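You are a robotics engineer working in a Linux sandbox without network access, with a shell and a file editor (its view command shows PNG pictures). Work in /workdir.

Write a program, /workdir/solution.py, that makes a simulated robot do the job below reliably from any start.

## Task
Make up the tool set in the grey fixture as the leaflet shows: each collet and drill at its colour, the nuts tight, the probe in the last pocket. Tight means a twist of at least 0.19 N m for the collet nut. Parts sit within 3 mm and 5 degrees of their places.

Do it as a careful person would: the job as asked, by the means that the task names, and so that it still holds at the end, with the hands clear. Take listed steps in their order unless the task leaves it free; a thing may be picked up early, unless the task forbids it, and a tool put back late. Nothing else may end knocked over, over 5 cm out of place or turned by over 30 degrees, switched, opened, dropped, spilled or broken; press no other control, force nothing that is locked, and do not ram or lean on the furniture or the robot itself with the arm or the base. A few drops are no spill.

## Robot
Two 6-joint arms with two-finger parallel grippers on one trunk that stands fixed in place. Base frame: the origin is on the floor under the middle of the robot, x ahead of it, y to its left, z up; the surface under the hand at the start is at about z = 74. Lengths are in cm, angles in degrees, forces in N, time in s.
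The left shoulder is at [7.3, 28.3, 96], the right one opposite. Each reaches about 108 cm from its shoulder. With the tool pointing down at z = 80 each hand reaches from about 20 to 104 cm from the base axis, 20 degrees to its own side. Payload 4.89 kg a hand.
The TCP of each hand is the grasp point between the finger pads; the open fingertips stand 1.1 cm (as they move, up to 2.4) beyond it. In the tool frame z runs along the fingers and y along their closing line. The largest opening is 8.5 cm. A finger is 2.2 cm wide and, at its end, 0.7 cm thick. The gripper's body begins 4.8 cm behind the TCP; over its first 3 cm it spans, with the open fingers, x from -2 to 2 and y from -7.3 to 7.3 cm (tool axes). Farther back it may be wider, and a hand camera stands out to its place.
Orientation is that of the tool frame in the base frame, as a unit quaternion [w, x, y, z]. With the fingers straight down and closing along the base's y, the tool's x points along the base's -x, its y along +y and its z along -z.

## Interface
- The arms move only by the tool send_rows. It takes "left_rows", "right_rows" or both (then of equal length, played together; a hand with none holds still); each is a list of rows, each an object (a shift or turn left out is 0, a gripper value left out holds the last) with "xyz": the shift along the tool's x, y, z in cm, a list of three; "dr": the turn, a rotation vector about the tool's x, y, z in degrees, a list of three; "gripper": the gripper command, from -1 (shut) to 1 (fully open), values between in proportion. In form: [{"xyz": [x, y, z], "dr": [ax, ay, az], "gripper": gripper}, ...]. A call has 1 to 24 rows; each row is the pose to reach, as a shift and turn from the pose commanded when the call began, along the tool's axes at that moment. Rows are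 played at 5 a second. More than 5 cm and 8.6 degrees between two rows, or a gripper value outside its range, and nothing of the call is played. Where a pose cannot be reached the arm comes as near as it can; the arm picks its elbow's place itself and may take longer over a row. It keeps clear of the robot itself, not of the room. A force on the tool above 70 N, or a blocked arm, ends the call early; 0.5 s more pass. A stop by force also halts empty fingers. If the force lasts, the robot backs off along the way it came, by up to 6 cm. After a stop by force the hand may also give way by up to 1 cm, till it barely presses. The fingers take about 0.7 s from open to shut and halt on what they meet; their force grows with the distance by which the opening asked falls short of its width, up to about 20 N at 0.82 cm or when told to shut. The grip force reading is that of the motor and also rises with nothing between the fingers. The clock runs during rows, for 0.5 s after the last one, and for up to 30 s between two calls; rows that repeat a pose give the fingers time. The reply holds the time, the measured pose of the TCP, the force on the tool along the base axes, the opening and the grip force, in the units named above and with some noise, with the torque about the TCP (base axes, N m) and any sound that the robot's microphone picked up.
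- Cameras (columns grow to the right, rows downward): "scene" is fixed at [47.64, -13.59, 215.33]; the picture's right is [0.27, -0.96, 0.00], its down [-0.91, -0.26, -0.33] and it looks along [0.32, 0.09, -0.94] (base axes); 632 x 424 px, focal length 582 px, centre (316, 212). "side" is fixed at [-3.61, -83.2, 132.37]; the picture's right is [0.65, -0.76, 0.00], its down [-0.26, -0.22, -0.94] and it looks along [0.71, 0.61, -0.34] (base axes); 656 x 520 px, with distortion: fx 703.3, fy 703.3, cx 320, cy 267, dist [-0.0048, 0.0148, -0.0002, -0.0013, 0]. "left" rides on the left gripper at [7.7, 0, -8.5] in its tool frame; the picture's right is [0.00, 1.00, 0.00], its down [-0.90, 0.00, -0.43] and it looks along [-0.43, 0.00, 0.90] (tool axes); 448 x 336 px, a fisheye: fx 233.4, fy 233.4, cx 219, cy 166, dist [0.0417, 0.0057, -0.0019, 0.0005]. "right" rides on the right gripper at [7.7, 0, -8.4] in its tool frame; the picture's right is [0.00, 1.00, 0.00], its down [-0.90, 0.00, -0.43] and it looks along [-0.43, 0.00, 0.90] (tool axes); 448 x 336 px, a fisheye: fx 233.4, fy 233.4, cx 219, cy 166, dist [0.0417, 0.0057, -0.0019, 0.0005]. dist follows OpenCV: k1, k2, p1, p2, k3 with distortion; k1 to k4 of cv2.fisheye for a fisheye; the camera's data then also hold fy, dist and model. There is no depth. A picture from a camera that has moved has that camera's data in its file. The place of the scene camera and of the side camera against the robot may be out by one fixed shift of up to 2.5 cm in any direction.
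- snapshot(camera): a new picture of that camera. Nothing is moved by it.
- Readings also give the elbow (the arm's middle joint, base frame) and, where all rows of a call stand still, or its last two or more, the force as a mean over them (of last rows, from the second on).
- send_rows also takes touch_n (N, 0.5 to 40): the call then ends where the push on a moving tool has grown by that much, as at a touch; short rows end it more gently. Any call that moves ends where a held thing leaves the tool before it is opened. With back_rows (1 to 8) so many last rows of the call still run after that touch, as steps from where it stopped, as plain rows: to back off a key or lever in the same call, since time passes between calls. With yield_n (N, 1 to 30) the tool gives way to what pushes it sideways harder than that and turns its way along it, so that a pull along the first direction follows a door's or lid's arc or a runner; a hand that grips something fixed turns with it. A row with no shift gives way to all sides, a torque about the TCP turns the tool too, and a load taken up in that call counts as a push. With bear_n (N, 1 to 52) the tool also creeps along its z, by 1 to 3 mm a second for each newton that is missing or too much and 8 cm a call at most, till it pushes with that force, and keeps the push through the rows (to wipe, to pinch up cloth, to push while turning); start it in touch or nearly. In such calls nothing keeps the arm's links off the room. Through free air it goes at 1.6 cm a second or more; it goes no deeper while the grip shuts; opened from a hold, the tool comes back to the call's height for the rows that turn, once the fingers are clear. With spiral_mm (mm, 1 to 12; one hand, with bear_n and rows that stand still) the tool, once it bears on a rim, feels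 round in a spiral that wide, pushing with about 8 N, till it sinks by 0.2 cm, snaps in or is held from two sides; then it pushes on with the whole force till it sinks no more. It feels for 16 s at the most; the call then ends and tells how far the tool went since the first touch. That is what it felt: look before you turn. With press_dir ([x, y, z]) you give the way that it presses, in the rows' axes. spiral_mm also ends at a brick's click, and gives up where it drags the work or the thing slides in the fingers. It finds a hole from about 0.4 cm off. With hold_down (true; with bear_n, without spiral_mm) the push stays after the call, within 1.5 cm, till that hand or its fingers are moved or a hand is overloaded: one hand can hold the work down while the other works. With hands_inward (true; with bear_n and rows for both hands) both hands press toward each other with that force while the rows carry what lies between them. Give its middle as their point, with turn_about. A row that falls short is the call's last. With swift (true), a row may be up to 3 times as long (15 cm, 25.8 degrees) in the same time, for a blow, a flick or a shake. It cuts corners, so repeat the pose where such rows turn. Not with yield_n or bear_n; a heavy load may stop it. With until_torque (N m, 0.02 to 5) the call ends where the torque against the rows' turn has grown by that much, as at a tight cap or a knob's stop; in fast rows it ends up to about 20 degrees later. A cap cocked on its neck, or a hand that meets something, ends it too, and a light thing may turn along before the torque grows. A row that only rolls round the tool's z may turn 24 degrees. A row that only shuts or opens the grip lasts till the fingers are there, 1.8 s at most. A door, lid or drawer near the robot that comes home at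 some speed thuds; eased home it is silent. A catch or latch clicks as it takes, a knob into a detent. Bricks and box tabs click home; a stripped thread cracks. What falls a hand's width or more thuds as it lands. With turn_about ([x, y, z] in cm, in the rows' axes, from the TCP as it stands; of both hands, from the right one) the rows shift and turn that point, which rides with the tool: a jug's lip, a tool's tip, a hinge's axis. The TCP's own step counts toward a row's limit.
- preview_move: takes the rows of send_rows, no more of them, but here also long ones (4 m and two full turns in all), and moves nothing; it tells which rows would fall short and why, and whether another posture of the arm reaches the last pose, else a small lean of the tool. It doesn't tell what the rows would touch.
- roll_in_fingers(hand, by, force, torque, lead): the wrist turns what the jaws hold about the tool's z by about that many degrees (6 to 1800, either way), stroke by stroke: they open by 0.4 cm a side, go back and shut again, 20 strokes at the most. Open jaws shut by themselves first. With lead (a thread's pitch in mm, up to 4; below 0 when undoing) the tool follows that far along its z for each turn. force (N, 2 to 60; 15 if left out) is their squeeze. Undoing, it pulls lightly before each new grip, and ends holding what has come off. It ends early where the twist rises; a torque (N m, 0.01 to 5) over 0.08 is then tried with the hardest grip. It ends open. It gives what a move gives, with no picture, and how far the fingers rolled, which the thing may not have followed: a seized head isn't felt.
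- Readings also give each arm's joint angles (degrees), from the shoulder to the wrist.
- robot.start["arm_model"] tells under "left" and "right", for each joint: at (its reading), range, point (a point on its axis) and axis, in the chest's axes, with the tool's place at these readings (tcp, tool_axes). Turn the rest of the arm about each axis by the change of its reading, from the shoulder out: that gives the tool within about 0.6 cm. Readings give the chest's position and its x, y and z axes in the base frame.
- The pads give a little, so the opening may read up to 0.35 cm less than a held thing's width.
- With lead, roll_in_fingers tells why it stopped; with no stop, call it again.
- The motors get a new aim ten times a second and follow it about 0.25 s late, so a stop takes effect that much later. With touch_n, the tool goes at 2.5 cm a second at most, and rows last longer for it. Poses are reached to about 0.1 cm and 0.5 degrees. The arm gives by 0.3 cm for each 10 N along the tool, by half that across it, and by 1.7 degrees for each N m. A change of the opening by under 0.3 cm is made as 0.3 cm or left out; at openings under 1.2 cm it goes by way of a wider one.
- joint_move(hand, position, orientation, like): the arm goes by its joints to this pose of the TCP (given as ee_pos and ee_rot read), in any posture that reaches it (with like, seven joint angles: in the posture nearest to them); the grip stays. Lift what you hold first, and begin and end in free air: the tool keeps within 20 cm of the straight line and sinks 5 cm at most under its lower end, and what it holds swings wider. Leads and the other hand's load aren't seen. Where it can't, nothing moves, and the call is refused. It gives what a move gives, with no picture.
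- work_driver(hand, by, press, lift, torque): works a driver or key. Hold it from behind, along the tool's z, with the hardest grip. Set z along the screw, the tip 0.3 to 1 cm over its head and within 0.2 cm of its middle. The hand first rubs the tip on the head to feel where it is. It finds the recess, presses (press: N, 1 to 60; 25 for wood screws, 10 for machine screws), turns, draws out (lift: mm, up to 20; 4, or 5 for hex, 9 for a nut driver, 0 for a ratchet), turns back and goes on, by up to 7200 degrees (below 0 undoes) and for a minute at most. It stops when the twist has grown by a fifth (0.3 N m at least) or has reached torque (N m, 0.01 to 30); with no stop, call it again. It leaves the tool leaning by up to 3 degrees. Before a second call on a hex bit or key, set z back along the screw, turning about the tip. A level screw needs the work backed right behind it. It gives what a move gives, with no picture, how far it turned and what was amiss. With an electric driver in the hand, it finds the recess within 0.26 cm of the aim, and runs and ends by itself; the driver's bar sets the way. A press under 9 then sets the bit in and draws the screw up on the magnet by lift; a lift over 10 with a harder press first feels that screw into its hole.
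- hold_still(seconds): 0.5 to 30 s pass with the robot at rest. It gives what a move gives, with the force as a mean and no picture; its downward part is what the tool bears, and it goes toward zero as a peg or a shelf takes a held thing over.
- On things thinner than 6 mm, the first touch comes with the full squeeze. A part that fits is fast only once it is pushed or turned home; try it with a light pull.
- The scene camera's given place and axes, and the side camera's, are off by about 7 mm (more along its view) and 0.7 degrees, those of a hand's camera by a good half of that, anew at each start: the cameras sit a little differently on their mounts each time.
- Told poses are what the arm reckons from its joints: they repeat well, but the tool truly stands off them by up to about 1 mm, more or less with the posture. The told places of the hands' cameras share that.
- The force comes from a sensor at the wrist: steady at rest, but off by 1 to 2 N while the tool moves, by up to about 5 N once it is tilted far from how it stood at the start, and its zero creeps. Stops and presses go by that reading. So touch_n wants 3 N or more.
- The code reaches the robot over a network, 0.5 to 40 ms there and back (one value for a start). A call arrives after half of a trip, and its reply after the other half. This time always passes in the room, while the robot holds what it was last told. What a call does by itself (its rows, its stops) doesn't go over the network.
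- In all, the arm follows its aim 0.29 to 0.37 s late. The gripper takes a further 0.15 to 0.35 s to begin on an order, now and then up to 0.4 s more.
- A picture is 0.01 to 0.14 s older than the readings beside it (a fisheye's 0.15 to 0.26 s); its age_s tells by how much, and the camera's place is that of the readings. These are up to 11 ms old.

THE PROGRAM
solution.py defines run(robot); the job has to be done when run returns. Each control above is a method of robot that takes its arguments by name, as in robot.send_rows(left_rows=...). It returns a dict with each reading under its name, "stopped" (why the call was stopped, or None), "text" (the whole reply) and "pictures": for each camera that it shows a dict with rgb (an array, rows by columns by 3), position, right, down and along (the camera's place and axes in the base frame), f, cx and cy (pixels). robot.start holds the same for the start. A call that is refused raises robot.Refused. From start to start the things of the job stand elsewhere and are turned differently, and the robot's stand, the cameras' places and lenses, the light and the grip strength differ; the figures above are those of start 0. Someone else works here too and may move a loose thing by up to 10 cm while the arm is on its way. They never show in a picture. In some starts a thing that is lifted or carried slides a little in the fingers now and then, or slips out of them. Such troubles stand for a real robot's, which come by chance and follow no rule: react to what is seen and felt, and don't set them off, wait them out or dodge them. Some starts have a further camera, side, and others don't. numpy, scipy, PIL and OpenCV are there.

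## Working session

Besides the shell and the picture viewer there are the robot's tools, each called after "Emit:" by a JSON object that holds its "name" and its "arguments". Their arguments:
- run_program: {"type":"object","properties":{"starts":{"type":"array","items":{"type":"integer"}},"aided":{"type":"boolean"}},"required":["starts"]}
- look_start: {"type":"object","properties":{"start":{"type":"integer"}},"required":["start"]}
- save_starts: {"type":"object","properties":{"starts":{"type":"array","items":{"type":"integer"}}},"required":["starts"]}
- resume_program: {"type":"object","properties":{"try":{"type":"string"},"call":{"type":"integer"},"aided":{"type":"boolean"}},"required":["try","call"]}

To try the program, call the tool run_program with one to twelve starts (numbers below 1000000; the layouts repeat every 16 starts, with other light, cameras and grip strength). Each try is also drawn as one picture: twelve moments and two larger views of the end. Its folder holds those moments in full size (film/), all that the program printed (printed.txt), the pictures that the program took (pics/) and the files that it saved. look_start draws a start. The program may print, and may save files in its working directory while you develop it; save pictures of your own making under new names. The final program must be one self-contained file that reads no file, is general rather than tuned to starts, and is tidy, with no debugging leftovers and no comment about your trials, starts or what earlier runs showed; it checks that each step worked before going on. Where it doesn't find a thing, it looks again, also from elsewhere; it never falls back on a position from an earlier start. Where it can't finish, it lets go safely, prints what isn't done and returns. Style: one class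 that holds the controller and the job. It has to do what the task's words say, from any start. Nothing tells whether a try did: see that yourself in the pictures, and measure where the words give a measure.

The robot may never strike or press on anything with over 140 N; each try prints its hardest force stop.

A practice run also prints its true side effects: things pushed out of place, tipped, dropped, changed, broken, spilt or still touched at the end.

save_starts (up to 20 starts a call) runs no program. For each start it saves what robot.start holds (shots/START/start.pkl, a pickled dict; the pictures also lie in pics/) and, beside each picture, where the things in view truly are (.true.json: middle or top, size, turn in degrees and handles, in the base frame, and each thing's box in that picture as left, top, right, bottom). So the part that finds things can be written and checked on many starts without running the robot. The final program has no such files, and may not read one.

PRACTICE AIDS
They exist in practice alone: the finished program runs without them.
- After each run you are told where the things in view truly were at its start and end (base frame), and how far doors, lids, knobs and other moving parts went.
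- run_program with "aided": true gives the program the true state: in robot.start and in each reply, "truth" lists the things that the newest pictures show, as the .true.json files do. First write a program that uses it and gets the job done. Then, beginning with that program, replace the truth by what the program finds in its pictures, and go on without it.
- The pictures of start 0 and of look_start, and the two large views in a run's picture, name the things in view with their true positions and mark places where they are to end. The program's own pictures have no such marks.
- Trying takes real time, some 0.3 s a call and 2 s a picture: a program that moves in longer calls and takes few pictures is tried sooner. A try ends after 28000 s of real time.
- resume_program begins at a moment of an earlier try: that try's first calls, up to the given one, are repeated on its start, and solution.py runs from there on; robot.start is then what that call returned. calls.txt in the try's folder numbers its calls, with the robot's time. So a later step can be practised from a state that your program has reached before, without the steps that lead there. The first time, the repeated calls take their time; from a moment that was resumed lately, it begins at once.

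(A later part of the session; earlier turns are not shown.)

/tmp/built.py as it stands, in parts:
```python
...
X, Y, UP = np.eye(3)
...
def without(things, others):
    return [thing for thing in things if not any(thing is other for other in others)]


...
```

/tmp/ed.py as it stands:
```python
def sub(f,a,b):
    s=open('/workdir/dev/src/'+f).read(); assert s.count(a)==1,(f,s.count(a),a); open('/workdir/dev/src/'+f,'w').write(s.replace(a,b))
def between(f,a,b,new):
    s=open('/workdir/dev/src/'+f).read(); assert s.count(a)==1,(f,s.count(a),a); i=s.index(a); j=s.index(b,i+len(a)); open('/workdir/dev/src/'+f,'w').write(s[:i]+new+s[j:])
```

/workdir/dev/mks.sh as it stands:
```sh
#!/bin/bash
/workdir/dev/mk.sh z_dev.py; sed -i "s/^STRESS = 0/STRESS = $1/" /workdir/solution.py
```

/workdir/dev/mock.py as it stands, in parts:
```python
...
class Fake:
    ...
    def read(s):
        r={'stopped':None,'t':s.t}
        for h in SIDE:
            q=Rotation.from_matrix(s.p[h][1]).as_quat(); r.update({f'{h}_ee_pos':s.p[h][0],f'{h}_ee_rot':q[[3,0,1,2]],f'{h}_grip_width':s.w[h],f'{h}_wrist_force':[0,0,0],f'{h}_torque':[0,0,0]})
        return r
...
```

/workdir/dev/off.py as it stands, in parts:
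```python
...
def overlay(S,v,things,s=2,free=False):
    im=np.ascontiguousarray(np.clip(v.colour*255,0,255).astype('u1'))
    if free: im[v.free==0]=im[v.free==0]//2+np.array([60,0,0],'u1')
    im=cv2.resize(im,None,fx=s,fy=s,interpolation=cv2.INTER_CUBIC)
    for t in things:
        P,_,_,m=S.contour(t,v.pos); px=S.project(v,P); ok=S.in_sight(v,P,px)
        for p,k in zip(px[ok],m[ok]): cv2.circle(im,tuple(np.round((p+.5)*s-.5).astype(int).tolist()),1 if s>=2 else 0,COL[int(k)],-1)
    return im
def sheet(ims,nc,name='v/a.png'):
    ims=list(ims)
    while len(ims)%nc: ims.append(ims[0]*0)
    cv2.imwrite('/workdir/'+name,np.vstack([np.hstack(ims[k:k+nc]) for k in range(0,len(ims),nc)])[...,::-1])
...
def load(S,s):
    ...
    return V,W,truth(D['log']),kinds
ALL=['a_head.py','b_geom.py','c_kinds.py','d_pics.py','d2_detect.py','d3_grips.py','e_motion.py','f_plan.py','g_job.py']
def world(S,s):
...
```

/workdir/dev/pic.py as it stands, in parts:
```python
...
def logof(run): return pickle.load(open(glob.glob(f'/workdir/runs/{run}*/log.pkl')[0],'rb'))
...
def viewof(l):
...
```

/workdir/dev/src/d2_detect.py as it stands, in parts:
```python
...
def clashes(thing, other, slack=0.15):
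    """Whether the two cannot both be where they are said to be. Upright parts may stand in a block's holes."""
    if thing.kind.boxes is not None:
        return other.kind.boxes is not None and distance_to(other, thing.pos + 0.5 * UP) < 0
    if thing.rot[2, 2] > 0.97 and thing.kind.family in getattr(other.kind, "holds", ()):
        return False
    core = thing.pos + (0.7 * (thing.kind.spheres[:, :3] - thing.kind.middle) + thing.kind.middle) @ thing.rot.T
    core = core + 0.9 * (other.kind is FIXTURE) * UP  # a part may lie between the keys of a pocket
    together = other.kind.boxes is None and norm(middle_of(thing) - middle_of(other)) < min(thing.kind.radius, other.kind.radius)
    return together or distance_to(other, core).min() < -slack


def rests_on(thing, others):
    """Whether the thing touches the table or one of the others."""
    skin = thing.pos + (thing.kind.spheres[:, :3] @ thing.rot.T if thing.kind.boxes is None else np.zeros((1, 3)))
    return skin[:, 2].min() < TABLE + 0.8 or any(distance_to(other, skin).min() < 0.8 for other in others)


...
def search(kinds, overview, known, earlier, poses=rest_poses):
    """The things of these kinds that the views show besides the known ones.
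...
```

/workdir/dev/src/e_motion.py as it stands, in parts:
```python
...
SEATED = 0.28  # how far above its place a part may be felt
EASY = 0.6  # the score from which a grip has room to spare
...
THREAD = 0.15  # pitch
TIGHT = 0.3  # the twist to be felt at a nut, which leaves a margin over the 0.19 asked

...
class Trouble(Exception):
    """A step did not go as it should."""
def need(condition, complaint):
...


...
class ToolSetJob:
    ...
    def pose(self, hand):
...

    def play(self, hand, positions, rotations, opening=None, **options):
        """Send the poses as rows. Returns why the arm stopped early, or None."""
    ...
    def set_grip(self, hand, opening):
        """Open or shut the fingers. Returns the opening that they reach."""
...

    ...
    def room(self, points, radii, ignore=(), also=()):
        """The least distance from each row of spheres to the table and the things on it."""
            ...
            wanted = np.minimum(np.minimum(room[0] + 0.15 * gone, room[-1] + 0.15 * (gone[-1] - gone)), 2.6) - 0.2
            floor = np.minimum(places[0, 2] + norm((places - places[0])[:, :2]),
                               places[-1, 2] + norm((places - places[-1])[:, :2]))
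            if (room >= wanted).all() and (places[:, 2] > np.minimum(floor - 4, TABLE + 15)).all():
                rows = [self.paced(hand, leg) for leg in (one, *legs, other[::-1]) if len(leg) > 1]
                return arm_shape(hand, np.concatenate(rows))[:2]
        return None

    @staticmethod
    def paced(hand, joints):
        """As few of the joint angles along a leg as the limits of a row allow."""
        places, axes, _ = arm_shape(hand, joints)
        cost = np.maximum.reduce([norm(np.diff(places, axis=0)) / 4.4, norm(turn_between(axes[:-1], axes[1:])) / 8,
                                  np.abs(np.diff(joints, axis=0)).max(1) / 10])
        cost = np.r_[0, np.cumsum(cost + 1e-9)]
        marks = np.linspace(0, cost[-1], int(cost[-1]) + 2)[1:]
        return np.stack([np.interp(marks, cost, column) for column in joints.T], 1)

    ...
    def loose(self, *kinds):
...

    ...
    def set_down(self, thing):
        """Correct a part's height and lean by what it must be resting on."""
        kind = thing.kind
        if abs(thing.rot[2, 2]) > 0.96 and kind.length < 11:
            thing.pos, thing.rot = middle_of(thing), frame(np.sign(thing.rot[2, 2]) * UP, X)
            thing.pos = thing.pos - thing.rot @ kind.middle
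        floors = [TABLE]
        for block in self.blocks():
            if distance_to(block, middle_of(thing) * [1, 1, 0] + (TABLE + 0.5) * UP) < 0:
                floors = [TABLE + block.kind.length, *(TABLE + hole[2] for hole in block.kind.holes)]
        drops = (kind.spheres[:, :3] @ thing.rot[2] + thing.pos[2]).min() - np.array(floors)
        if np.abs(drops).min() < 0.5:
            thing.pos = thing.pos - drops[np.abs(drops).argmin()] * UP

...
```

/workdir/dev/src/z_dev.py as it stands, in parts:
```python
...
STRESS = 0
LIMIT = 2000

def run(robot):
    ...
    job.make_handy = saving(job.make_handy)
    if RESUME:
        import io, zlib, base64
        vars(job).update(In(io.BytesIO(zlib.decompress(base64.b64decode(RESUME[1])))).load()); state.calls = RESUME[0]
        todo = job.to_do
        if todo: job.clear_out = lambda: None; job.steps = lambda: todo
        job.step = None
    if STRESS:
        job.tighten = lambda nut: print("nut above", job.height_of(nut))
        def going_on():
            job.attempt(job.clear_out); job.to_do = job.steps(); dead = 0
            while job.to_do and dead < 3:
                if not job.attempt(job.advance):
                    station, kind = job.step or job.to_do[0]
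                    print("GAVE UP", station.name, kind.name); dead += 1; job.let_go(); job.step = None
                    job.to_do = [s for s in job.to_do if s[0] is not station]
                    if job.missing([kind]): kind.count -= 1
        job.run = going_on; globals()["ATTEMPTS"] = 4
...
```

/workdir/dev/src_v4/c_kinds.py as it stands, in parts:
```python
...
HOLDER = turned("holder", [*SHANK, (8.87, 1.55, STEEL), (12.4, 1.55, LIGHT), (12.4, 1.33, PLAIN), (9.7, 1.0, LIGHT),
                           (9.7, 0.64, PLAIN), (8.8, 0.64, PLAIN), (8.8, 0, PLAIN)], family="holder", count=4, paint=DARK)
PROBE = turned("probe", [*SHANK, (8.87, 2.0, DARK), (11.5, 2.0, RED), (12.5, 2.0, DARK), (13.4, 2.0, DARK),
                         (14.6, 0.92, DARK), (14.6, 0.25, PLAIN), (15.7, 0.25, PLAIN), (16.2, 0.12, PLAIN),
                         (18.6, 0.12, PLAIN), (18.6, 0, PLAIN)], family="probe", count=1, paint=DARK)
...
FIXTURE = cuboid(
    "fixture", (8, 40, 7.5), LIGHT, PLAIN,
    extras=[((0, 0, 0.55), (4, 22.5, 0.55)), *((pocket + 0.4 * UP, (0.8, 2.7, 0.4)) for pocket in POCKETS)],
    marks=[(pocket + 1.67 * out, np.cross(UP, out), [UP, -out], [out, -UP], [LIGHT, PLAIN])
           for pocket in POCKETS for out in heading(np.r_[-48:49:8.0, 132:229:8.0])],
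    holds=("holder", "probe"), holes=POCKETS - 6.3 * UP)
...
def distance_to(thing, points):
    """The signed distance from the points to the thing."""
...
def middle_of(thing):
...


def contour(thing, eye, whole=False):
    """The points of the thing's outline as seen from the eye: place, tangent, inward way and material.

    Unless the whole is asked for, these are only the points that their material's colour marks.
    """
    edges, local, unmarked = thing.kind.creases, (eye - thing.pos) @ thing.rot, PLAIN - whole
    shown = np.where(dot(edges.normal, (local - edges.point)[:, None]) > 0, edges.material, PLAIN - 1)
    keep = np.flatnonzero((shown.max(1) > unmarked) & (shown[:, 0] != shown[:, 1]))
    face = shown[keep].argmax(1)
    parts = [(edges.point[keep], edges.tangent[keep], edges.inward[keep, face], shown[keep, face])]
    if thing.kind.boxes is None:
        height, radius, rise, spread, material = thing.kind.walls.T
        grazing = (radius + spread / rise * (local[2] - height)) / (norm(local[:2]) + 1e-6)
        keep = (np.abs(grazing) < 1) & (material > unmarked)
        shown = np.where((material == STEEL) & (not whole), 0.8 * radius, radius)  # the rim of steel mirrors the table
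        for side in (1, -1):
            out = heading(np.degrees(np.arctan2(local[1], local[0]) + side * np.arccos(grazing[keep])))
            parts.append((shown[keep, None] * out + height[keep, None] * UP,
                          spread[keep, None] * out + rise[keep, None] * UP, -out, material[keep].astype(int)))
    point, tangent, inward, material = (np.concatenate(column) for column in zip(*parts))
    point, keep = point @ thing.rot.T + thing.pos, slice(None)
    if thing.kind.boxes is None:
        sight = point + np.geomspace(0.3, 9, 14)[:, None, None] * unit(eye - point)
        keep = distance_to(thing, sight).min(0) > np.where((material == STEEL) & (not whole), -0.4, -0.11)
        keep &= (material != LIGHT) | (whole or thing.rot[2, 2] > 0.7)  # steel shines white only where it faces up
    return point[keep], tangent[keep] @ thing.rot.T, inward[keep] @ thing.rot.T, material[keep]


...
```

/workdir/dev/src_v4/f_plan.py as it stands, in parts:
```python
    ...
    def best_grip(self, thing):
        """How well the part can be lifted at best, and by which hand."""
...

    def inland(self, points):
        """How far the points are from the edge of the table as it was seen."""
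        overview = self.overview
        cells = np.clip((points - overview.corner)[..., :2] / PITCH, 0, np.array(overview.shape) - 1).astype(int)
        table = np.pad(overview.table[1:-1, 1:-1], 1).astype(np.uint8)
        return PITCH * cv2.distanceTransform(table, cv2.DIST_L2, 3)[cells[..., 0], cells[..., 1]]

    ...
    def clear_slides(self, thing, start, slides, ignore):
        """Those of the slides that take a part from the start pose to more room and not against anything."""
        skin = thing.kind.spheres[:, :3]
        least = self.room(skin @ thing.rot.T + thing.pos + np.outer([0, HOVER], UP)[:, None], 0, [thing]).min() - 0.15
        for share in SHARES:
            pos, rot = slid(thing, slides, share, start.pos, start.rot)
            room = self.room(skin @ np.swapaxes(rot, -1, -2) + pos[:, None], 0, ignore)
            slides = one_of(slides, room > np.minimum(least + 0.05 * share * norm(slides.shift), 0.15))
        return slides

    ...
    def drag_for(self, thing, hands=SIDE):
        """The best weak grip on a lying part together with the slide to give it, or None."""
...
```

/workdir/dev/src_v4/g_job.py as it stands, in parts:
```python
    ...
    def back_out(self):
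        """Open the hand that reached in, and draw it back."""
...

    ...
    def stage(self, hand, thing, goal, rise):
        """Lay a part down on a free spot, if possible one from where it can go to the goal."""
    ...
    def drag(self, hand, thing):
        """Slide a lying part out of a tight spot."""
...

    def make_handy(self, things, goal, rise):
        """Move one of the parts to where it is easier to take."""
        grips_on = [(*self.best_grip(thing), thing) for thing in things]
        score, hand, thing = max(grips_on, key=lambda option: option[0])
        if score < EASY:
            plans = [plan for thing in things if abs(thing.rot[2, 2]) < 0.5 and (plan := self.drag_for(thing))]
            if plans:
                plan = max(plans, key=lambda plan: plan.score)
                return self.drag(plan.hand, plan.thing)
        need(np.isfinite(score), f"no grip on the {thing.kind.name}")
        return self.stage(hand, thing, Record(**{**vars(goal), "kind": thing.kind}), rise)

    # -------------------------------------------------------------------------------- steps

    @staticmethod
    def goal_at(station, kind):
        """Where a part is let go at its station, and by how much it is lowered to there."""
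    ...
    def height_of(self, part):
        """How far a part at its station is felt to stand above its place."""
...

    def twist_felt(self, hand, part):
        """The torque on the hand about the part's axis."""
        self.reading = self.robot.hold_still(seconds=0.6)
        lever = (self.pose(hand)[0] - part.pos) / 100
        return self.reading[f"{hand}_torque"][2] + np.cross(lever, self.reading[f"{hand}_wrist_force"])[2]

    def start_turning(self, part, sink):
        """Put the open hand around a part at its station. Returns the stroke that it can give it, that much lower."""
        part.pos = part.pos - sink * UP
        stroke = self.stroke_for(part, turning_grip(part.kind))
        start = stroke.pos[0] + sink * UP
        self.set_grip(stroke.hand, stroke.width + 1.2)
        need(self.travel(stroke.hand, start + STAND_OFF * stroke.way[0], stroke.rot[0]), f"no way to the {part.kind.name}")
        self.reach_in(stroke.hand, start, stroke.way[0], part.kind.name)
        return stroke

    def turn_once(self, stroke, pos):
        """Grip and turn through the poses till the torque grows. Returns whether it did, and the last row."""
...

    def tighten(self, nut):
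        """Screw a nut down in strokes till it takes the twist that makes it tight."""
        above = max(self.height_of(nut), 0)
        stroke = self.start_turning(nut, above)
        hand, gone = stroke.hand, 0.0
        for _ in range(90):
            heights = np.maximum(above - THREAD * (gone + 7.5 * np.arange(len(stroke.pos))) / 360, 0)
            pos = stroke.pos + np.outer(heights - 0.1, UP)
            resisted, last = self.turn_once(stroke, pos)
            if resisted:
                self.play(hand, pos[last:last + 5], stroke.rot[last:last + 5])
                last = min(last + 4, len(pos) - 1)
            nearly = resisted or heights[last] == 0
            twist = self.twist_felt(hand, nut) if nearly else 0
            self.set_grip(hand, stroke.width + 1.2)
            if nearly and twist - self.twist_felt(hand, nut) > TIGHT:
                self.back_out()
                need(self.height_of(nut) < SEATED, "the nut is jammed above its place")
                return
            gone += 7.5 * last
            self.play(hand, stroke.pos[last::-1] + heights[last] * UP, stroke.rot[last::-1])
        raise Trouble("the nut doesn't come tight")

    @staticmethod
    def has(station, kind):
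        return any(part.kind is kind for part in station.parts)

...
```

View /workdir/v/a.png

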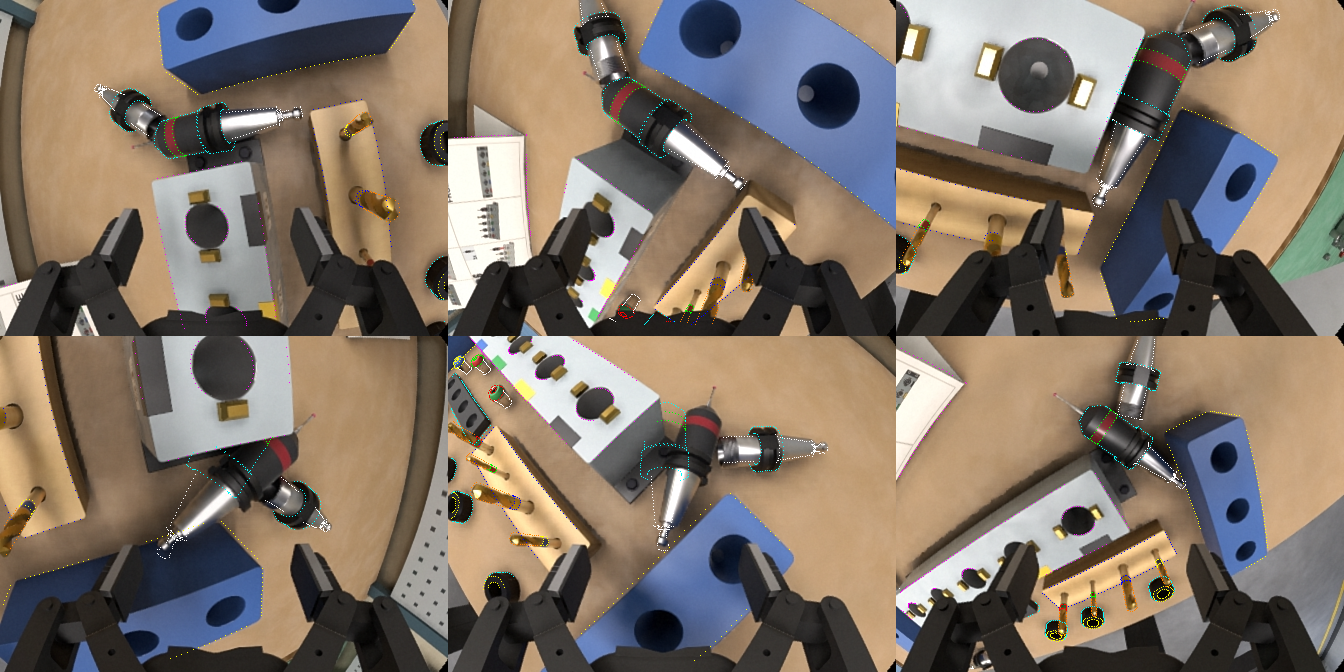

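```bash
cd /workdir/dev; cat > /tmp/e2.py <<'E'
from ed import *
between('g_job.py','''    def make_handy(self, things, goal, rise):''','''    # -------------------------------------------------------------------------------- steps''','''    def make_handy(self, things, goal, rise):
        """Move one of the parts to where it is easier to take, or else a long part that hems them in."""
        score, hand, thing = self.handiest(things)
        if score < EASY:
            plans = [plan for thing in things if abs(thing.rot[2, 2]) < 0.5 and (plan := self.drag_for(thing))]
            plan = max(plans, key=lambda plan: plan.score, default=None)
            skins = np.concatenate([skin_of(thing) for thing in things])
            beside = self.handiest([other for other in without(self.loose(HOLDER, PROBE), things) if distance_to(other, skins).min() < 2.5])
            if beside[0] > EASY and not (plan and plan.score > 1):
                score, hand, thing = beside
            elif plan:
                return self.drag(plan.hand, plan.thing)
        need(np.isfinite(score), f"no grip on the {things[0].kind.name}")
        return self.stage(hand, thing, Record(**{**vars(goal), "kind": thing.kind}), rise)

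''')
sub('f_plan.py','''    def inland(self, points):''','''    def handiest(self, things):
        """The part that can be lifted best, after its score and the hand."""
        return max(((*self.best_grip(thing), thing) for thing in things), key=lambda option: option[0], default=(-np.inf, None, None))

    def inland(self, points):''')
sub('c_kinds.py','''def contour(thing, eye, whole=False):''','''def skin_of(part):
    """Points all over a part's surface."""
    return part.pos + part.kind.spheres[:, :3] @ part.rot.T


def contour(thing, eye, whole=False):''')
sub('d2_detect.py','''    skin = thing.pos + (thing.kind.spheres[:, :3] @ thing.rot.T if thing.kind.boxes is None else np.zeros((1, 3)))
''','''    skin = skin_of(thing) if thing.kind.boxes is None else thing.pos[None]
''')
sub('d2_detect.py','''    core = thing.pos + (0.7 * (thing.kind.spheres[:, :3] - thing.kind.middle) + thing.kind.middle) @ thing.rot.T
    core = core + 0.9 * (other.kind is FIXTURE) * UP  # a part may lie between the keys of a pocket
''','''    core = 0.7 * skin_of(thing) + 0.3 * middle_of(thing)
    core += 0.9 * (other.kind is FIXTURE) * UP  # a part may lie between the keys of a pocket
''')
sub('e_motion.py','''(kind.spheres[:, :3] @ thing.rot[2] + thing.pos[2]).min()''','''skin_of(thing)[:, 2].min()''')
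sub('f_plan.py','''self.room(skin @ thing.rot.T + thing.pos + np.outer''','''self.room(skin_of(thing) + np.outer''')
between('g_job.py','''    def twist_felt(self, hand, part):''','''    def start_turning''','''    def twist_felt(self, hand, part):
        """The torque on the hand about the part's axis."""
        lever = (self.pose(hand)[0] - part.pos) / 100
        return self.reading[f"{hand}_torque"][2] + np.cross(lever, self.reading[f"{hand}_wrist_force"])[2]

''')
between('g_job.py','''    def tighten(self, nut):''','''    @staticmethod
    def has(''','''    def tighten(self, nut):
        """Screw a nut down in strokes till it takes the twist that makes it tight.

        Weak pads slip before the whole margin is reached, so it shrinks with each stroke that stalls.
        """
        above = max(self.height_of(nut), 0)
        stroke = self.start_turning(nut, above)
        hand, gone, stalls = stroke.hand, 0.0, 0
        for _ in range(60):
            heights = np.maximum(above - THREAD * (gone + 7.5 * np.arange(len(stroke.pos))) / 360, 0)
            pos = stroke.pos + np.outer(heights - 0.1, UP)
            stalled, last = self.turn_once(stroke, pos)
            rows = np.minimum(last + np.arange(5 + stalls % 4 if stalled else 1), len(pos) - 1)
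            last = rows[-1]
            self.play(hand, pos[[*rows, last]], stroke.rot[[*rows, last]])
            twist = self.twist_felt(hand, nut)
            self.set_grip(hand, stroke.width + 1.2)
            if twist - self.twist_felt(hand, nut) > TIGHT + max(0.12 - 0.02 * stalls, 0.03):
                self.back_out()
                need(self.height_of(nut) < SEATED, "the nut is jammed above its place")
                return
            gone, stalls = gone + 7.5 * last, stalls + bool(stalled)
            self.play(hand, stroke.pos[last::-1] + heights[last] * UP, stroke.rot[last::-1])
        raise Trouble("the nut doesn't come tight")

''')
sub('e_motion.py','''TIGHT = 0.3  # the twist to be felt at a nut, which leaves a margin over the 0.19 asked''','''TIGHT = 0.19  # the twist that a nut has to take''')
E
python3 /tmp/e2.py
cat > slips.py <<'E'
import glob,re,pickle,numpy as np
np.set_printoptions(precision=1,suppress=True)
for f in sorted(glob.glob('/workdir/runs/0[12][0189]_*/log.pkl')+glob.glob('/workdir/runs/02[2-9]_*/log.pkl')+glob.glob('/workdir/runs/0[3-9]?_*/log.pkl')):
    try: txt=open(f.replace('log.pkl','out.txt')).read()
    except: continue
    if 'held thing' not in txt or 'STRESS' in txt: continue
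    L=pickle.load(open(f,'rb')); lines=txt.split('\n')
    for i,s in enumerate(lines):
        if 'held thing' in s:
            n=int(re.search(r'#(\d+)',s)[1]); h='left' if 'left hand' in s else 'right'
            pk=[x for x in lines[:i] if 'pick plan' in x][-1]; k=re.search(r'plan\(\w+ ([a-z ]+)\[([^\]]*)',pk)
            l=[l for l in L if l['n']==n][0]
            print(f.split('/')[3],n,k[1],np.array(k[2].split(),float),'->',np.array(l['read'][h+'_ee_pos']),l['args'])
E
python3 slips.py
```

```text
019_start12 85 holder [65.  27.4 76.3] -> [89.4 12.4 88.3] {'touch_n': 7}
019_start12 379 red collet [66.4  0.6 75.8] -> [65.7  1.2 80.5] {}
019_start8 181 holder [ 83.8 -44.4  76.3] -> [ 83.7 -37.5  98.1] {}
021_start32 102 holder [ 87.8 -27.1  76.3] -> [ 94.9 -28.   78.1] {}
021_start32 331 holder [ 87.3 -27.5  76. ] -> [ 82.  -24.   77.7] {'touch_n': 15}
021_start32 1541 probe [103.4 -37.5  76.2] -> [ 89.4 -19.5  87.6] {'touch_n': 7}
021_start32 1638 probe [ 83.7 -47.8  76.2] -> [ 89.2 -19.8  88.5] {'touch_n': 7}
021_start38 94 holder [82.2 38.1 76. ] -> [82.  35.3 91. ] {}
021_start38 207 holder [ 71.  -44.6  76.2] -> [ 72.4 -43.6  80.7] {}
021_start38 341 holder [101.6  39.1  76.3] -> [87.5 39.  83.4] {}
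021_start38 458 red collet [80.9  3.6 75.8] -> [87.6 11.4 95.6] {}
021_start38 560 red collet [72.1 -2.9 75.1] -> [83.6  2.3 92.1] {}
022_start34 239 holder [96.3 16.4 76.3] -> [91.6 24.1 91.4] {}
022_start34 396 blue collet [79.2 17.4 75.8] -> [78.7 16.6 80.6] {}
022_start36 868 probe [101.4 -25.   76.2] -> [101.3 -24.3  85.6] {}
022_start36 957 probe [ 85.9 -43.4  76.2] -> [ 85.4 -41.5  85.5] {}
022_start36 1028 probe [ 85.7 -43.4  76.2] -> [ 82.7 -39.2  87.2] {}
022_start42 157 holder [ 79.9 -44.6  76.3] -> [ 77.6 -44.1  80.2] {}
022_start42 361 green collet [77.5  2.1 76.2] -> [85.  -3.8 96.2] {}
```

```bash
cd /workdir/dev; cat mks.sh; python3 - <<'E'
from ed import *
sub('z_dev.py','''        job.tighten = lambda nut: print("nut above", job.height_of(nut))
''','''        if STRESS > 0.3: job.tighten = lambda nut: print("nut above", job.height_of(nut))
''')
sub('z_dev.py','LIMIT = 2000','LIMIT = 2200')
E
./mks.sh 0.3; grep -n "^STRESS" ../solution.py; cd /workdir; timeout 500 python3 dev/mock.py "[5]" | cut -c1-600
```

```text
#!/bin/bash
/workdir/dev/mk.sh z_dev.py; sed -i "s/^STRESS = 0/STRESS = $1/" /workdir/solution.py
1933 /workdir/solution.py
1794:STRESS = 0.3
5 274s sim1147 n498 |h l-45/2.7 L21 |h r-45/2.6 L21 |h r-45/2.5 L20 |h stage l90/1.4 l-35/2.2 R21 |c l-30/2.9 |c l-25/2.6 |c stage r90/1.2 r-75/1.4 |c r-30/2.7 |d l-40/2.8 |d r-40/2.8 |d l-40/3.0 |d l-40/2.9 |n l-35/2.8 L21 |n l-35/2.7 L16 |n l-35/2.8 L15 |n r-35/2.8 R17 |p r-45/2.7w4.0 R17
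```

Emit:
{"name": "run_program", "arguments": {"starts": [40,43,44,45,46,47]}}

```text
start 40: the program ran to its end; ended at 3805 s after 1501 calls; force stops 0; side effects: none; picture: runs/023_start40/film.png
truly, at the start (base frame, cm): collet holder middle [77.4, 34.1, 80.5], turned 154.0 degrees; red-topped collet middle [75.2, -4.0, 75.7], turned 130.0 degrees; red-banded drill middle [77.4, -15.1, 79.0], turned -99.0 degrees; collet holder middle [65.2, 30.8, 76.2], turned -81.0 degrees; blue-topped collet middle [84.1, 22.2, 75.7], turned 71.0 degrees; blue-banded drill middle [75.9, -25.0, 79.2], turned -99.0 degrees; collet holder middle [100.3, 26.3, 76.2], turned -77.0 degrees; green-topped collet middle [82.5, 0.5, 75.7], turned -175.0 degrees; green-banded drill middle [78.1, -10.1, 79.5], turned -99.0 degrees; collet holder middle [98.5, -34.3, 76.2], turned -49.0 degrees; yellow-topped collet middle [79.0, 22.3, 75.7], turned 150.0 degrees; yellow-banded drill middle [76.6, -20.0, 79.7], turned -99.0 degrees; setting probe middle [80.6, -33.1, 83.9], turned -73.0 degrees; collet nut middle [63.8, 10.8, 75.1], turned -162.0 degrees; collet nut middle [66.3, 2.8, 75.1], turned 63.0 degrees; collet nut middle [68.5, -4.9, 75.1], turned 120.0 degrees
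truly, at the end (base frame, cm): collet holder middle [90.0, 12.9, 81.0], turned -92.0 degrees; red-topped collet middle [90.0, 12.9, 86.5], turned 149.0 degrees; red-banded drill middle [90.0, 12.9, 88.0], turned -62.0 degrees; collet holder middle [90.0, 4.9, 81.0], turned -92.0 degrees; blue-topped collet middle [90.0, 4.9, 86.5], turned 104.0 degrees; blue-banded drill middle [90.0, 4.9, 88.2], turned -87.0 degrees; collet holder middle [90.0, -11.0, 81.0], turned -92.0 degrees; green-topped collet middle [90.0, -3.0, 86.5], turned -171.0 degrees; green-banded drill middle [85.2, -5.1, 74.5], turned -177.0 degrees; collet holder middle [90.0, -3.0, 81.0], turned -91.0 degrees; yellow-topped collet middle [90.0, -11.0, 86.5], turned 113.0 degrees; yellow-banded drill middle [90.0, -11.0, 88.7], turned -95.0 degrees; setting probe middle [90.0, -19.0, 84.1], turned -89.0 degrees; collet nut middle [63.8, 10.8, 75.1], turned -162.0 degrees; collet nut middle [90.0, 12.9, 87.3], turned 54.0 degrees; collet nut middle [90.0, 4.9, 87.3], turned 120.0 degrees

start 43: the program ran to its end; ended at 2677 s after 1035 calls; force stops 0; side effects: none; picture: runs/023_start43/film.png
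truly, at the start (base frame, cm): collet holder middle [99.2, 37.9, 76.2], turned -46.0 degrees; red-topped collet middle [76.1, -4.2, 75.7], turned 29.0 degrees; red-banded drill middle [76.6, -16.6, 79.0], turned -86.0 degrees; collet holder middle [66.9, 31.4, 76.2], turned -138.0 degrees; blue-topped collet middle [70.3, 12.1, 75.7], turned -144.0 degrees; blue-banded drill middle [77.2, -26.6, 79.2], turned -86.0 degrees; collet holder middle [85.1, 40.0, 76.2], turned 176.0 degrees; green-topped collet middle [83.0, 4.4, 75.7], turned 154.0 degrees; green-banded drill middle [76.3, -11.6, 79.5], turned -86.0 degrees; collet holder middle [81.4, -45.3, 76.2], turned -59.0 degrees; yellow-topped collet middle [81.7, 17.3, 75.7], turned 8.0 degrees; yellow-banded drill middle [76.9, -21.6, 79.7], turned -86.0 degrees; setting probe middle [91.1, -27.3, 76.1], turned -2.0 degrees; collet nut middle [66.7, 19.2, 75.1], turned -155.0 degrees; collet nut middle [67.0, 1.8, 75.1], turned -90.0 degrees; collet nut middle [68.8, -8.4, 75.1], turned 177.0 degrees
truly, at the end (base frame, cm): collet holder middle [90.0, -3.1, 81.0], turned -92.0 degrees; red-topped collet middle [90.0, 13.0, 86.5], turned 34.0 degrees; red-banded drill middle [90.0, 13.0, 88.0], turned -140.0 degrees; collet holder middle [90.0, 5.0, 81.0], turned -92.0 degrees; blue-topped collet middle [90.0, 5.0, 86.5], turned -151.0 degrees; blue-banded drill middle [90.0, 5.0, 88.2], turned -74.0 degrees; collet holder middle [90.0, 13.0, 81.0], turned -92.0 degrees; green-topped collet middle [90.0, -3.1, 86.5], turned 142.0 degrees; green-banded drill middle [90.0, -3.1, 88.5], turned -83.0 degrees; collet holder middle [106.8, -2.3, 76.3], turned 16.0 degrees; yellow-topped collet middle [81.7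, 17.3, 75.7], turned 8.0 degrees; yellow-banded drill middle [76.9, -21.6, 79.7], turned -86.0 degrees; setting probe middle [90.0, -19.0, 84.1], turned -88.0 degrees; collet nut middle [90.0, 13.0, 87.3], turned -155.0 degrees; collet nut middle [90.0, 5.0, 87.3], turned -78.0 degrees; collet nut middle [73.4, -0.6, 75.1], turned 65.0 degrees

start 44: the program ran to its end; ended at 3167 s after 1274 calls; force stops 0; side effects: none; picture: runs/023_start44/film.png
truly, at the start (base frame, cm): collet holder middle [84.4, 39.6, 76.2], turned -34.0 degrees; red-topped collet middle [66.3, 0.6, 75.7], turned 31.0 degrees; red-banded drill middle [77.5, -13.0, 79.0], turned -90.0 degrees; collet holder middle [101.6, 31.2, 76.2], turned 53.0 degrees; blue-topped collet middle [83.9, 21.9, 75.7], turned 136.0 degrees; blue-banded drill middle [77.5, -23.0, 79.2], turned -90.0 degrees; collet holder middle [65.1, 27.3, 76.2], turned -149.0 degrees; green-topped collet middle [83.1, 1.5, 75.7], turned 91.0 degrees; green-banded drill middle [77.5, -8.0, 79.5], turned -90.0 degrees; collet holder middle [68.0, -44.2, 76.2], turned 174.0 degrees; yellow-topped collet middle [77.5, 12.0, 76.2], turned -90.0 degrees; yellow-banded drill middle [77.5, -18.0, 79.7], turned -90.0 degrees; setting probe middle [89.9, -27.9, 76.1], turned -11.0 degrees; collet nut middle [70.0, 14.1, 75.1], turned -116.0 degrees; collet nut middle [66.2, 6.7, 75.1], turned -150.0 degrees; collet nut middle [68.9, -9.2, 75.1], turned 10.0 degrees
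truly, at the end (base frame, cm): collet holder middle [90.0, -3.0, 81.0], turned -92.0 degrees; red-topped collet middle [90.0, 12.9, 86.5], turned 49.0 degrees; red-banded drill middle [90.0, 13.0, 88.0], turned -60.0 degrees; collet holder middle [90.0, -11.0, 81.0], turned -92.0 degrees; blue-topped collet middle [90.0, 5.1, 86.5], turned 25.0 degrees; blue-banded drill middle [90.0, 5.1, 88.2], turned -47.0 degrees; collet holder middle [90.0, 13.0, 81.0], turned -92.0 degrees; green-topped collet middle [90.0, -2.9, 86.5], turned 78.0 degrees; green-banded drill middle [90.0, -2.9, 88.5], turned -101.0 degrees; collet holder middle [90.0, 5.0, 81.0], turned -92.0 degrees; yellow-topped collet middle [90.1, -11.0, 86.5], turned -112.0 degrees; yellow-banded drill middle [90.0, -11.0, 88.7], turned -88.0 degrees; setting probe middle [90.0, -19.0, 84.1], turned -90.0 degrees; collet nut middle [90.0, 13.0, 87.3], turned -121.0 degrees; collet nut middle [90.0, 5.0, 87.3], turned -136.0 degrees; collet nut middle [90.0, -3.0, 87.3], turned 31.0 degrees

start 45: the program ran to its end; ended at 4028 s after 1618 calls; force stops 0; side effects: none; picture: runs/023_start45/film.png
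truly, at the start (base frame, cm): collet holder middle [67.1, 38.4, 76.2], turned -69.0 degrees; red-topped collet middle [77.2, 18.5, 76.2], turned -89.0 degrees; red-banded drill middle [76.6, -4.8, 79.0], turned -97.0 degrees; collet holder middle [101.6, 23.6, 76.0], turned 81.0 degrees; blue-topped collet middle [70.7, 29.7, 75.7], turned -110.0 degrees; blue-banded drill middle [75.4, -14.7, 79.2], turned -97.0 degrees; collet holder middle [96.5, 45.1, 76.2], turned 105.0 degrees; green-topped collet middle [77.3, 13.5, 76.2], turned -89.0 degrees; green-banded drill middle [77.1, 0.2, 79.5], turned -97.0 degrees; collet holder middle [82.6, -37.9, 76.2], turned -127.0 degrees; yellow-topped collet middle [82.5, 19.4, 75.7], turned -3.0 degrees; yellow-banded drill middle [76.0, -9.7, 79.7], turned -97.0 degrees; setting probe middle [99.8, -27.9, 76.1], turned -117.0 degrees; collet nut middle [67.0, 23.0, 75.1], turned 80.0 degrees; collet nut middle [68.7, 13.8, 75.1], turned 67.0 degrees; collet nut middle [68.1, -1.2, 75.1], turned -56.0 degrees
truly, at the end (base frame, cm): collet holder middle [90.0, -1.0, 81.0], turned -91.0 degrees; red-topped collet middle [90.0, 22.9, 86.5], turned -31.0 degrees; red-banded drill middle [90.0, 22.9, 88.0], turned 1.0 degrees; collet holder middle [90.0, 7.1, 81.0], turned 88.0 degrees; blue-topped collet middle [90.0, 15.0, 86.5], turned -30.0 degrees; blue-banded drill middle [90.0, 15.0, 88.2], turned -82.0 degrees; collet holder middle [90.0, 22.9, 81.0], turned -92.0 degrees; green-topped collet middle [90.0, 7.0, 86.5], turned -105.0 degrees; green-banded drill middle [90.0, 7.0, 88.5], turned -99.0 degrees; collet holder middle [90.0, 15.0, 81.0], turned -92.0 degrees; yellow-topped collet middle [89.8,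 33.5, 75.1], turned 104.0 degrees; yellow-banded drill middle [76.0, -9.8, 79.7], turned -97.0 degrees; setting probe middle [90.0, -9.1, 84.1], turned -89.0 degrees; collet nut middle [90.0, 15.0, 87.3], turned 87.0 degrees; collet nut middle [90.0, 22.9, 87.3], turned 59.0 degrees; collet nut middle [90.0, 7.1, 87.3], turned -59.0 degrees

start 46: the program ran to its end; ended at 3147 s after 1263 calls; force stops 0; side effects: none; picture: runs/023_start46/film.png
truly, at the start (base frame, cm): collet holder middle [99.9, 14.7, 76.2], turned -26.0 degrees; red-topped collet middle [72.7, -8.3, 75.7], turned -2.0 degrees; red-banded drill middle [80.2, -27.3, 79.0], turned -86.0 degrees; collet holder middle [74.8, 33.3, 76.2], turned -55.0 degrees; blue-topped collet middle [72.5, 9.4, 75.7], turned 129.0 degrees; blue-banded drill middle [80.9, -37.2, 79.2], turned -86.0 degrees; collet holder middle [67.0, 22.0, 76.2], turned -97.0 degrees; green-topped collet middle [80.1, -12.7, 75.7], turned 167.0 degrees; green-banded drill middle [79.9, -22.3, 79.5], turned -86.0 degrees; collet holder middle [81.8, -55.4, 76.2], turned 148.0 degrees; yellow-topped collet middle [82.4, -1.1, 75.7], turned 134.0 degrees; yellow-banded drill middle [80.6, -32.2, 79.7], turned -86.0 degrees; setting probe middle [102.8, -46.7, 76.1], turned 40.0 degrees; collet nut middle [65.8, 1.9, 75.1], turned -122.0 degrees; collet nut middle [67.5, -9.6, 75.1], turned 179.0 degrees; collet nut middle [70.0, -18.0, 75.1], turned -128.0 degrees
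truly, at the end (base frame, cm): collet holder middle [90.0, 3.0, 81.0], turned 88.0 degrees; red-topped collet middle [90.0, 3.0, 86.5], turned 4.0 degrees; red-banded drill middle [90.0, 3.0, 88.0], turned -56.0 degrees; collet holder middle [90.0, -4.9, 81.0], turned -92.0 degrees; blue-topped collet middle [90.0, -4.9, 86.5], turned 116.0 degrees; blue-banded drill middle [90.0, -5.0, 88.2], turned -72.0 degrees; collet holder middle [90.0, -13.1, 81.0], turned -92.0 degrees; green-topped collet middle [90.0, -13.0, 86.5], turned 119.0 degrees; green-banded drill middle [90.0, -13.0, 88.5], turned -81.0 degrees; collet holder middle [90.0, -20.9, 81.0], turned -92.0 degrees; yellow-topped collet middle [90.0, -20.9, 86.5], turned 35.0 degrees; yellow-banded drill middle [90.0, -20.9, 88.7], turned -89.0 degrees; setting probe middle [90.0, -29.0, 84.1], turned -89.0 degrees; collet nut middle [90.0, 3.0, 87.3], turned -122.0 degrees; collet nut middle [90.0, -4.9, 87.3], turned -159.0 degrees; collet nut middle [90.0, -13.1, 87.3], turned -158.0 degrees

start 47: the program ran to its end; ended at 3642 s after 1476 calls; force stops 0; side effects: none; picture: runs/023_start47/film.png
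truly, at the start (base frame, cm): collet holder middle [68.1, 35.0, 76.2], turned -132.0 degrees; red-topped collet middle [77.2, 19.9, 75.7], turned 173.0 degrees; red-banded drill middle [82.2, -1.2, 79.0], turned -84.0 degrees; collet holder middle [84.7, 50.9, 76.2], turned 1.0 degrees; blue-topped collet middle [87.5, 30.4, 75.7], turned -117.0 degrees; blue-banded drill middle [83.3, -11.2, 79.2], turned -84.0 degrees; collet holder middle [77.9, 49.4, 80.2], turned -104.0 degrees; green-topped collet middle [87.9, 9.6, 75.7], turned -162.0 degrees; green-banded drill middle [81.7, 3.7, 79.5], turned -84.0 degrees; collet holder middle [73.8, -21.5, 76.2], turned -127.0 degrees; yellow-topped collet middle [88.3, 17.8, 75.7], turned 31.0 degrees; yellow-banded drill middle [82.7, -6.2, 79.7], turned -84.0 degrees; setting probe middle [103.8, -24.8, 76.1], turned -125.0 degrees; collet nut middle [71.2, 21.1, 75.1], turned -108.0 degrees; collet nut middle [71.5, 11.7, 75.1], turned 103.0 degrees; collet nut middle [73.7, 3.4, 75.1], turned 67.0 degrees
truly, at the end (base frame, cm): collet holder middle [95.0, 14.9, 81.0], turned -92.0 degrees; red-topped collet middle [95.1, 23.0, 86.5], turned 175.0 degrees; red-banded drill middle [95.1, 23.0, 88.0], turned -124.0 degrees; collet holder middle [95.0, -0.9, 81.0], turned -92.0 degrees; blue-topped collet middle [95.0, 14.9, 86.5], turned -161.0 degrees; blue-banded drill middle [95.0, 14.9, 88.3], turned -120.0 degrees; collet holder middle [95.0, 23.0, 81.0], turned -92.0 degrees; green-topped collet middle [95.0, 6.9, 86.6], turned 149.0 degrees; green-banded drill middle [95.0, 6.8, 88.5], turned -86.0 degrees; collet holder middle [95.0, 6.9, 81.0], turned -92.0 degrees; yellow-topped collet middle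 [95.0, -0.9, 86.5], turned 18.0 degrees; yellow-banded drill middle [95.0, -0.9, 88.7], turned -82.0 degrees; setting probe middle [95.0, -8.9, 84.1], turned -88.0 degrees; collet nut middle [95.0, 23.0, 87.3], turned -112.0 degrees; collet nut middle [95.0, 14.9, 87.3], turned 108.0 degrees; collet nut middle [95.0, 6.9, 87.3], turned 82.0 degrees
```

```bash
cat > /workdir/dev/dg.sh <<'E'
#!/bin/bash
cd /workdir/runs; for d in $1_*; do echo == $d; grep "STRESS DROP\|Mishap\|END\|NOTE\|GAVE\|Trace\|Error\|held thing\|Not done\|load True" $d/out.txt | grep -v "heard: thud\|slipped out\|didn't come up" | sed 's/^ *//; s/stopped in row.*held thing.*/SLIP/' | cut -c1-130 | uniq -c | sed 's/^ *1 //' ; grep twists $d/out.txt | sed 's/.*\(.\{12\}\)$/\1/' | tr '\n' ' '; echo; done
E
chmod +x /workdir/dev/dg.sh; /workdir/dev/dg.sh 023
```

```text
== 023_start40
#106 STRESS DROP holder at [-12.8   38.55  10.9 ] w0.0
Mishap: the holder isn't where it was.
#378 STRESS DROP holder at [10.45 27.49 10.5 ] w0.0
#476 load True holder[ 90.33 -11.42  87.47]t8 w4.55
#530 STRESS DROP red collet at [-0.95 16.38 19.64] w0.0
#614 STRESS DROP blue collet at [-1.43 12.45 26.45] w0.0
#820 STRESS DROP blue drill at [-0.68  7.64 24.51] w0.0
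#910 STRESS DROP green drill at [-9.91 -5.76 14.87] w0.0
      4 Mishap: no grip on the green drill.
GAVE UP green green drill
#1351 STRESS DROP nut at [-0.74 -7.48 20.97] w1.21
END calls 1501 sim 3805.1 real 2755 cpu 769 mem 477
6 0.04 0.62]  0.2   0.69] 9 0.02 0.65] 
== 023_start43
#160 STRESS DROP holder at [ 2.47 -7.54 25.83] w0.0
      4 Mishap: no grip on the holder.
GAVE UP yellow holder
#557 STRESS DROP red drill at [-0.67 15.6  24.56] w0.0
#856 STRESS DROP nut at [-22.08  -5.99   9.98] w0.0
#1013 load True probe[ 90.01 -19.11  92.53]t0 w4.0
END calls 1035 sim 2676.5 real 2153 cpu 562 mem 465
7 0.04 0.46] 5 0.04 0.34] 1 0.07 0.35] 
== 023_start44
#60 STRESS DROP probe at [ 15.73 -29.07   3.04] w1.04
#176 STRESS DROP holder at [-5.09 42.4  10.66] w0.0
#372 STRESS DROP red collet at [-0.95 16.37 16.89] w0.0
#560 STRESS DROP blue drill at [-3.79 -0.76 24.61] w0.0
#648 STRESS DROP green drill at [-0.7   0.38 22.65] w0.0
#741 STRESS DROP yellow drill at [-0.61 -7.65 17.61] w1.2
      2 Mishap: no grip on the blue drill.
END calls 1274 sim 3167.2 real 2416 cpu 546 mem 439
6 0.24 0.35]  0.01  0.71]  0.12  0.68]  0.09  0.49] 
== 023_start45
#60 STRESS DROP holder at [13.63 25.34  4.05] w4.56
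#151 SLIP
#271 STRESS DROP holder at [-12.77  11.92  31.5 ] w0.0
#405 STRESS DROP holder at [-8.33 43.   18.36] w0.0
#544 STRESS DROP blue collet at [-20.26  22.67   6.46] w0.0
#621 SLIP
Mishap: the fingers missed the yellow collet.
#870 SLIP
      2 Mishap: no grip on the yellow collet.
GAVE UP yellow yellow collet
#1017 STRESS DROP red drill at [-14.15 -11.69  12.35] w0.0
#1112 STRESS DROP red drill at [-0.61 15.98 24.58] w0.0
#1501 SLIP
END calls 1618 sim 4027.8 real 3025 cpu 897 mem 456
 0.28  0.38] 4 0.   0.34] 3 0.11 0.42] 
== 023_start46
#170 STRESS DROP holder at [-0.95 -1.4  18.55] w0.0
#381 STRESS DROP yellow collet at [-8.41 11.44 13.9 ] w0.0
#622 STRESS DROP yellow drill at [-0.72 -8.23 21.71] w1.2
#624 load True yellow drill[ 90.27 -21.    93.24]t1 w1.2
#626 load True yellow drill[ 90.27 -21.05  93.72]t1 w1.2
#1041 STRESS DROP probe at [ 11.11 -35.01  10.21] w0.0
#1132 STRESS DROP probe at [ -4.01 -17.66  25.62] w0.0
END calls 1263 sim 3146.9 real 2427 cpu 617 mem 438
4 0.29 0.47] 3 0.17 0.5 ]  0.16  0.61]  0.02  0.37] 
== 023_start47
#167 STRESS DROP holder at [-0.62  7.3  17.18] w0.0
#279 STRESS DROP holder at [-0.55 -0.66 19.1 ] w0.0
#387 STRESS DROP holder at [-17.2   59.32  25.42] w0.0
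#634 STRESS DROP red drill at [-0.71 16.18 24.56] w0.0
#727 STRESS DROP blue drill at [-0.77  8.19 23.44] w0.0
#876 STRESS DROP nut at [-0.99 16.18 18.3 ] w0.6
#1215 STRESS DROP nut at [-15.85 -13.66  14.32] w0.0
#1291 STRESS DROP nut at [-1.01 -8.44 18.94] w1.16
END calls 1476 sim 3641.6 real 2690 cpu 690 mem 453
7 0.26 0.42] 7 0.08 0.37] 4 0.25 0.37] 9 0.01 0.46] 
```

```bash
cd /workdir/dev; cat > last.py <<'E'
# last.py RUN text -> the rummage pictures before the last line with that text
from pic import *
import re
ims=[]
for run,text in zip(sys.argv[1::2],sys.argv[2::2]):
    lines=open(glob.glob(f'/workdir/runs/{run}*/out.txt')[0]).read().split('\n')
    n=int(re.search(r'#(\d+)',[s for s in lines if text in s and '#' in s][0])[1])
    P=[l for l in logof(run) if 'pic' in l and l['n']<=n][-6::2]
    print(run,n,[l['n'] for l in P])
    for l in P: v=viewof(l); ims.append(overlay(S,v,v.things,1))
sheet(ims,3)
E
python3 last.py 023_start40 "no grip on the green" 023_start43 "no grip on the holder" 023_start45 "no grip on the yellow" 023_start44 "no grip on the blue"; ls ../runs/023_start4[0345]/state* | sed 's/.*start//' | tr '\n' ' '
```

```text
023_start40 1001 [976, 982, 987]
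023_start43 277 [232, 244, 249]
023_start45 934 [924, 928, 932]
023_start44 747 [720, 726, 731]
40/state1001.pkl 40/state1061.pkl 40/state1121.pkl 40/state1181.pkl 40/state1253.pkl 40/state1332.pkl 40/state1414.pkl 40/state1466.pkl 40/state169.pkl 40/state204.pkl 40/state272.pkl 40/state307.pkl 40/state361.pkl 40/state442.pkl 40/state511.pkl 40/state593.pkl 40/state598.pkl 40/state678.pkl 40/state720.pkl 40/state744.pkl 40/state769.pkl 40/state797.pkl 40/state884.pkl 40/state889.pkl 40/state89.pkl 40/state972.pkl 43/state102.pkl 43/state142.pkl 43/state222.pkl 43/state277.pkl 43/state337.pkl 43/state397.pkl 43/state45.pkl 43/state457.pkl 43/state482.pkl 43/state508.pkl 43/state532.pkl 43/state622.pkl 43/state627.pkl 43/state657.pkl 43/state67.pkl 43/state686.pkl 43/state758.pkl 43/state839.pkl 43/state918.pkl 43/state996.pkl 44/state1058.pkl 44/state1154.pkl 44/state119.pkl 44/state1238.pkl 44/state159.pkl 44/state239.pkl 44/state295.pkl 44/state352.pkl 44/state435.pkl 44/state440.pkl 44/state45.pkl 44/state463.pkl 44/state487.pkl 44/state511.pkl 44/state539.pkl 44/state622.pkl 44/state68.pkl 44/state710.pkl 44/state715.pkl 44/state747.pkl 44/state807.pkl 44/state867.pkl 44/state895.pkl 44/state977.pkl 45/state1079.pkl 45/state1175.pkl 45/state1180.pkl 45/state1210.pkl 45/state1238.pkl 45/state1321.pkl 45/state137.pkl 45/state1398.pkl 45/state1486.pkl 45/state1563.pkl 45/state215.pkl 45/state252.pkl 45/state334.pkl 45/state388.pkl 45/state45.pkl 45/state469.pkl 45/state505.pkl 45/state529.pkl 45/state607.pkl 45/state684.pkl 45/state69.pkl 45/state727.pkl 45/state751.pkl 45/state837.pkl 45/state857.pkl 45/state92.pkl 45/state934.pkl 45/state996.pkl 
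```

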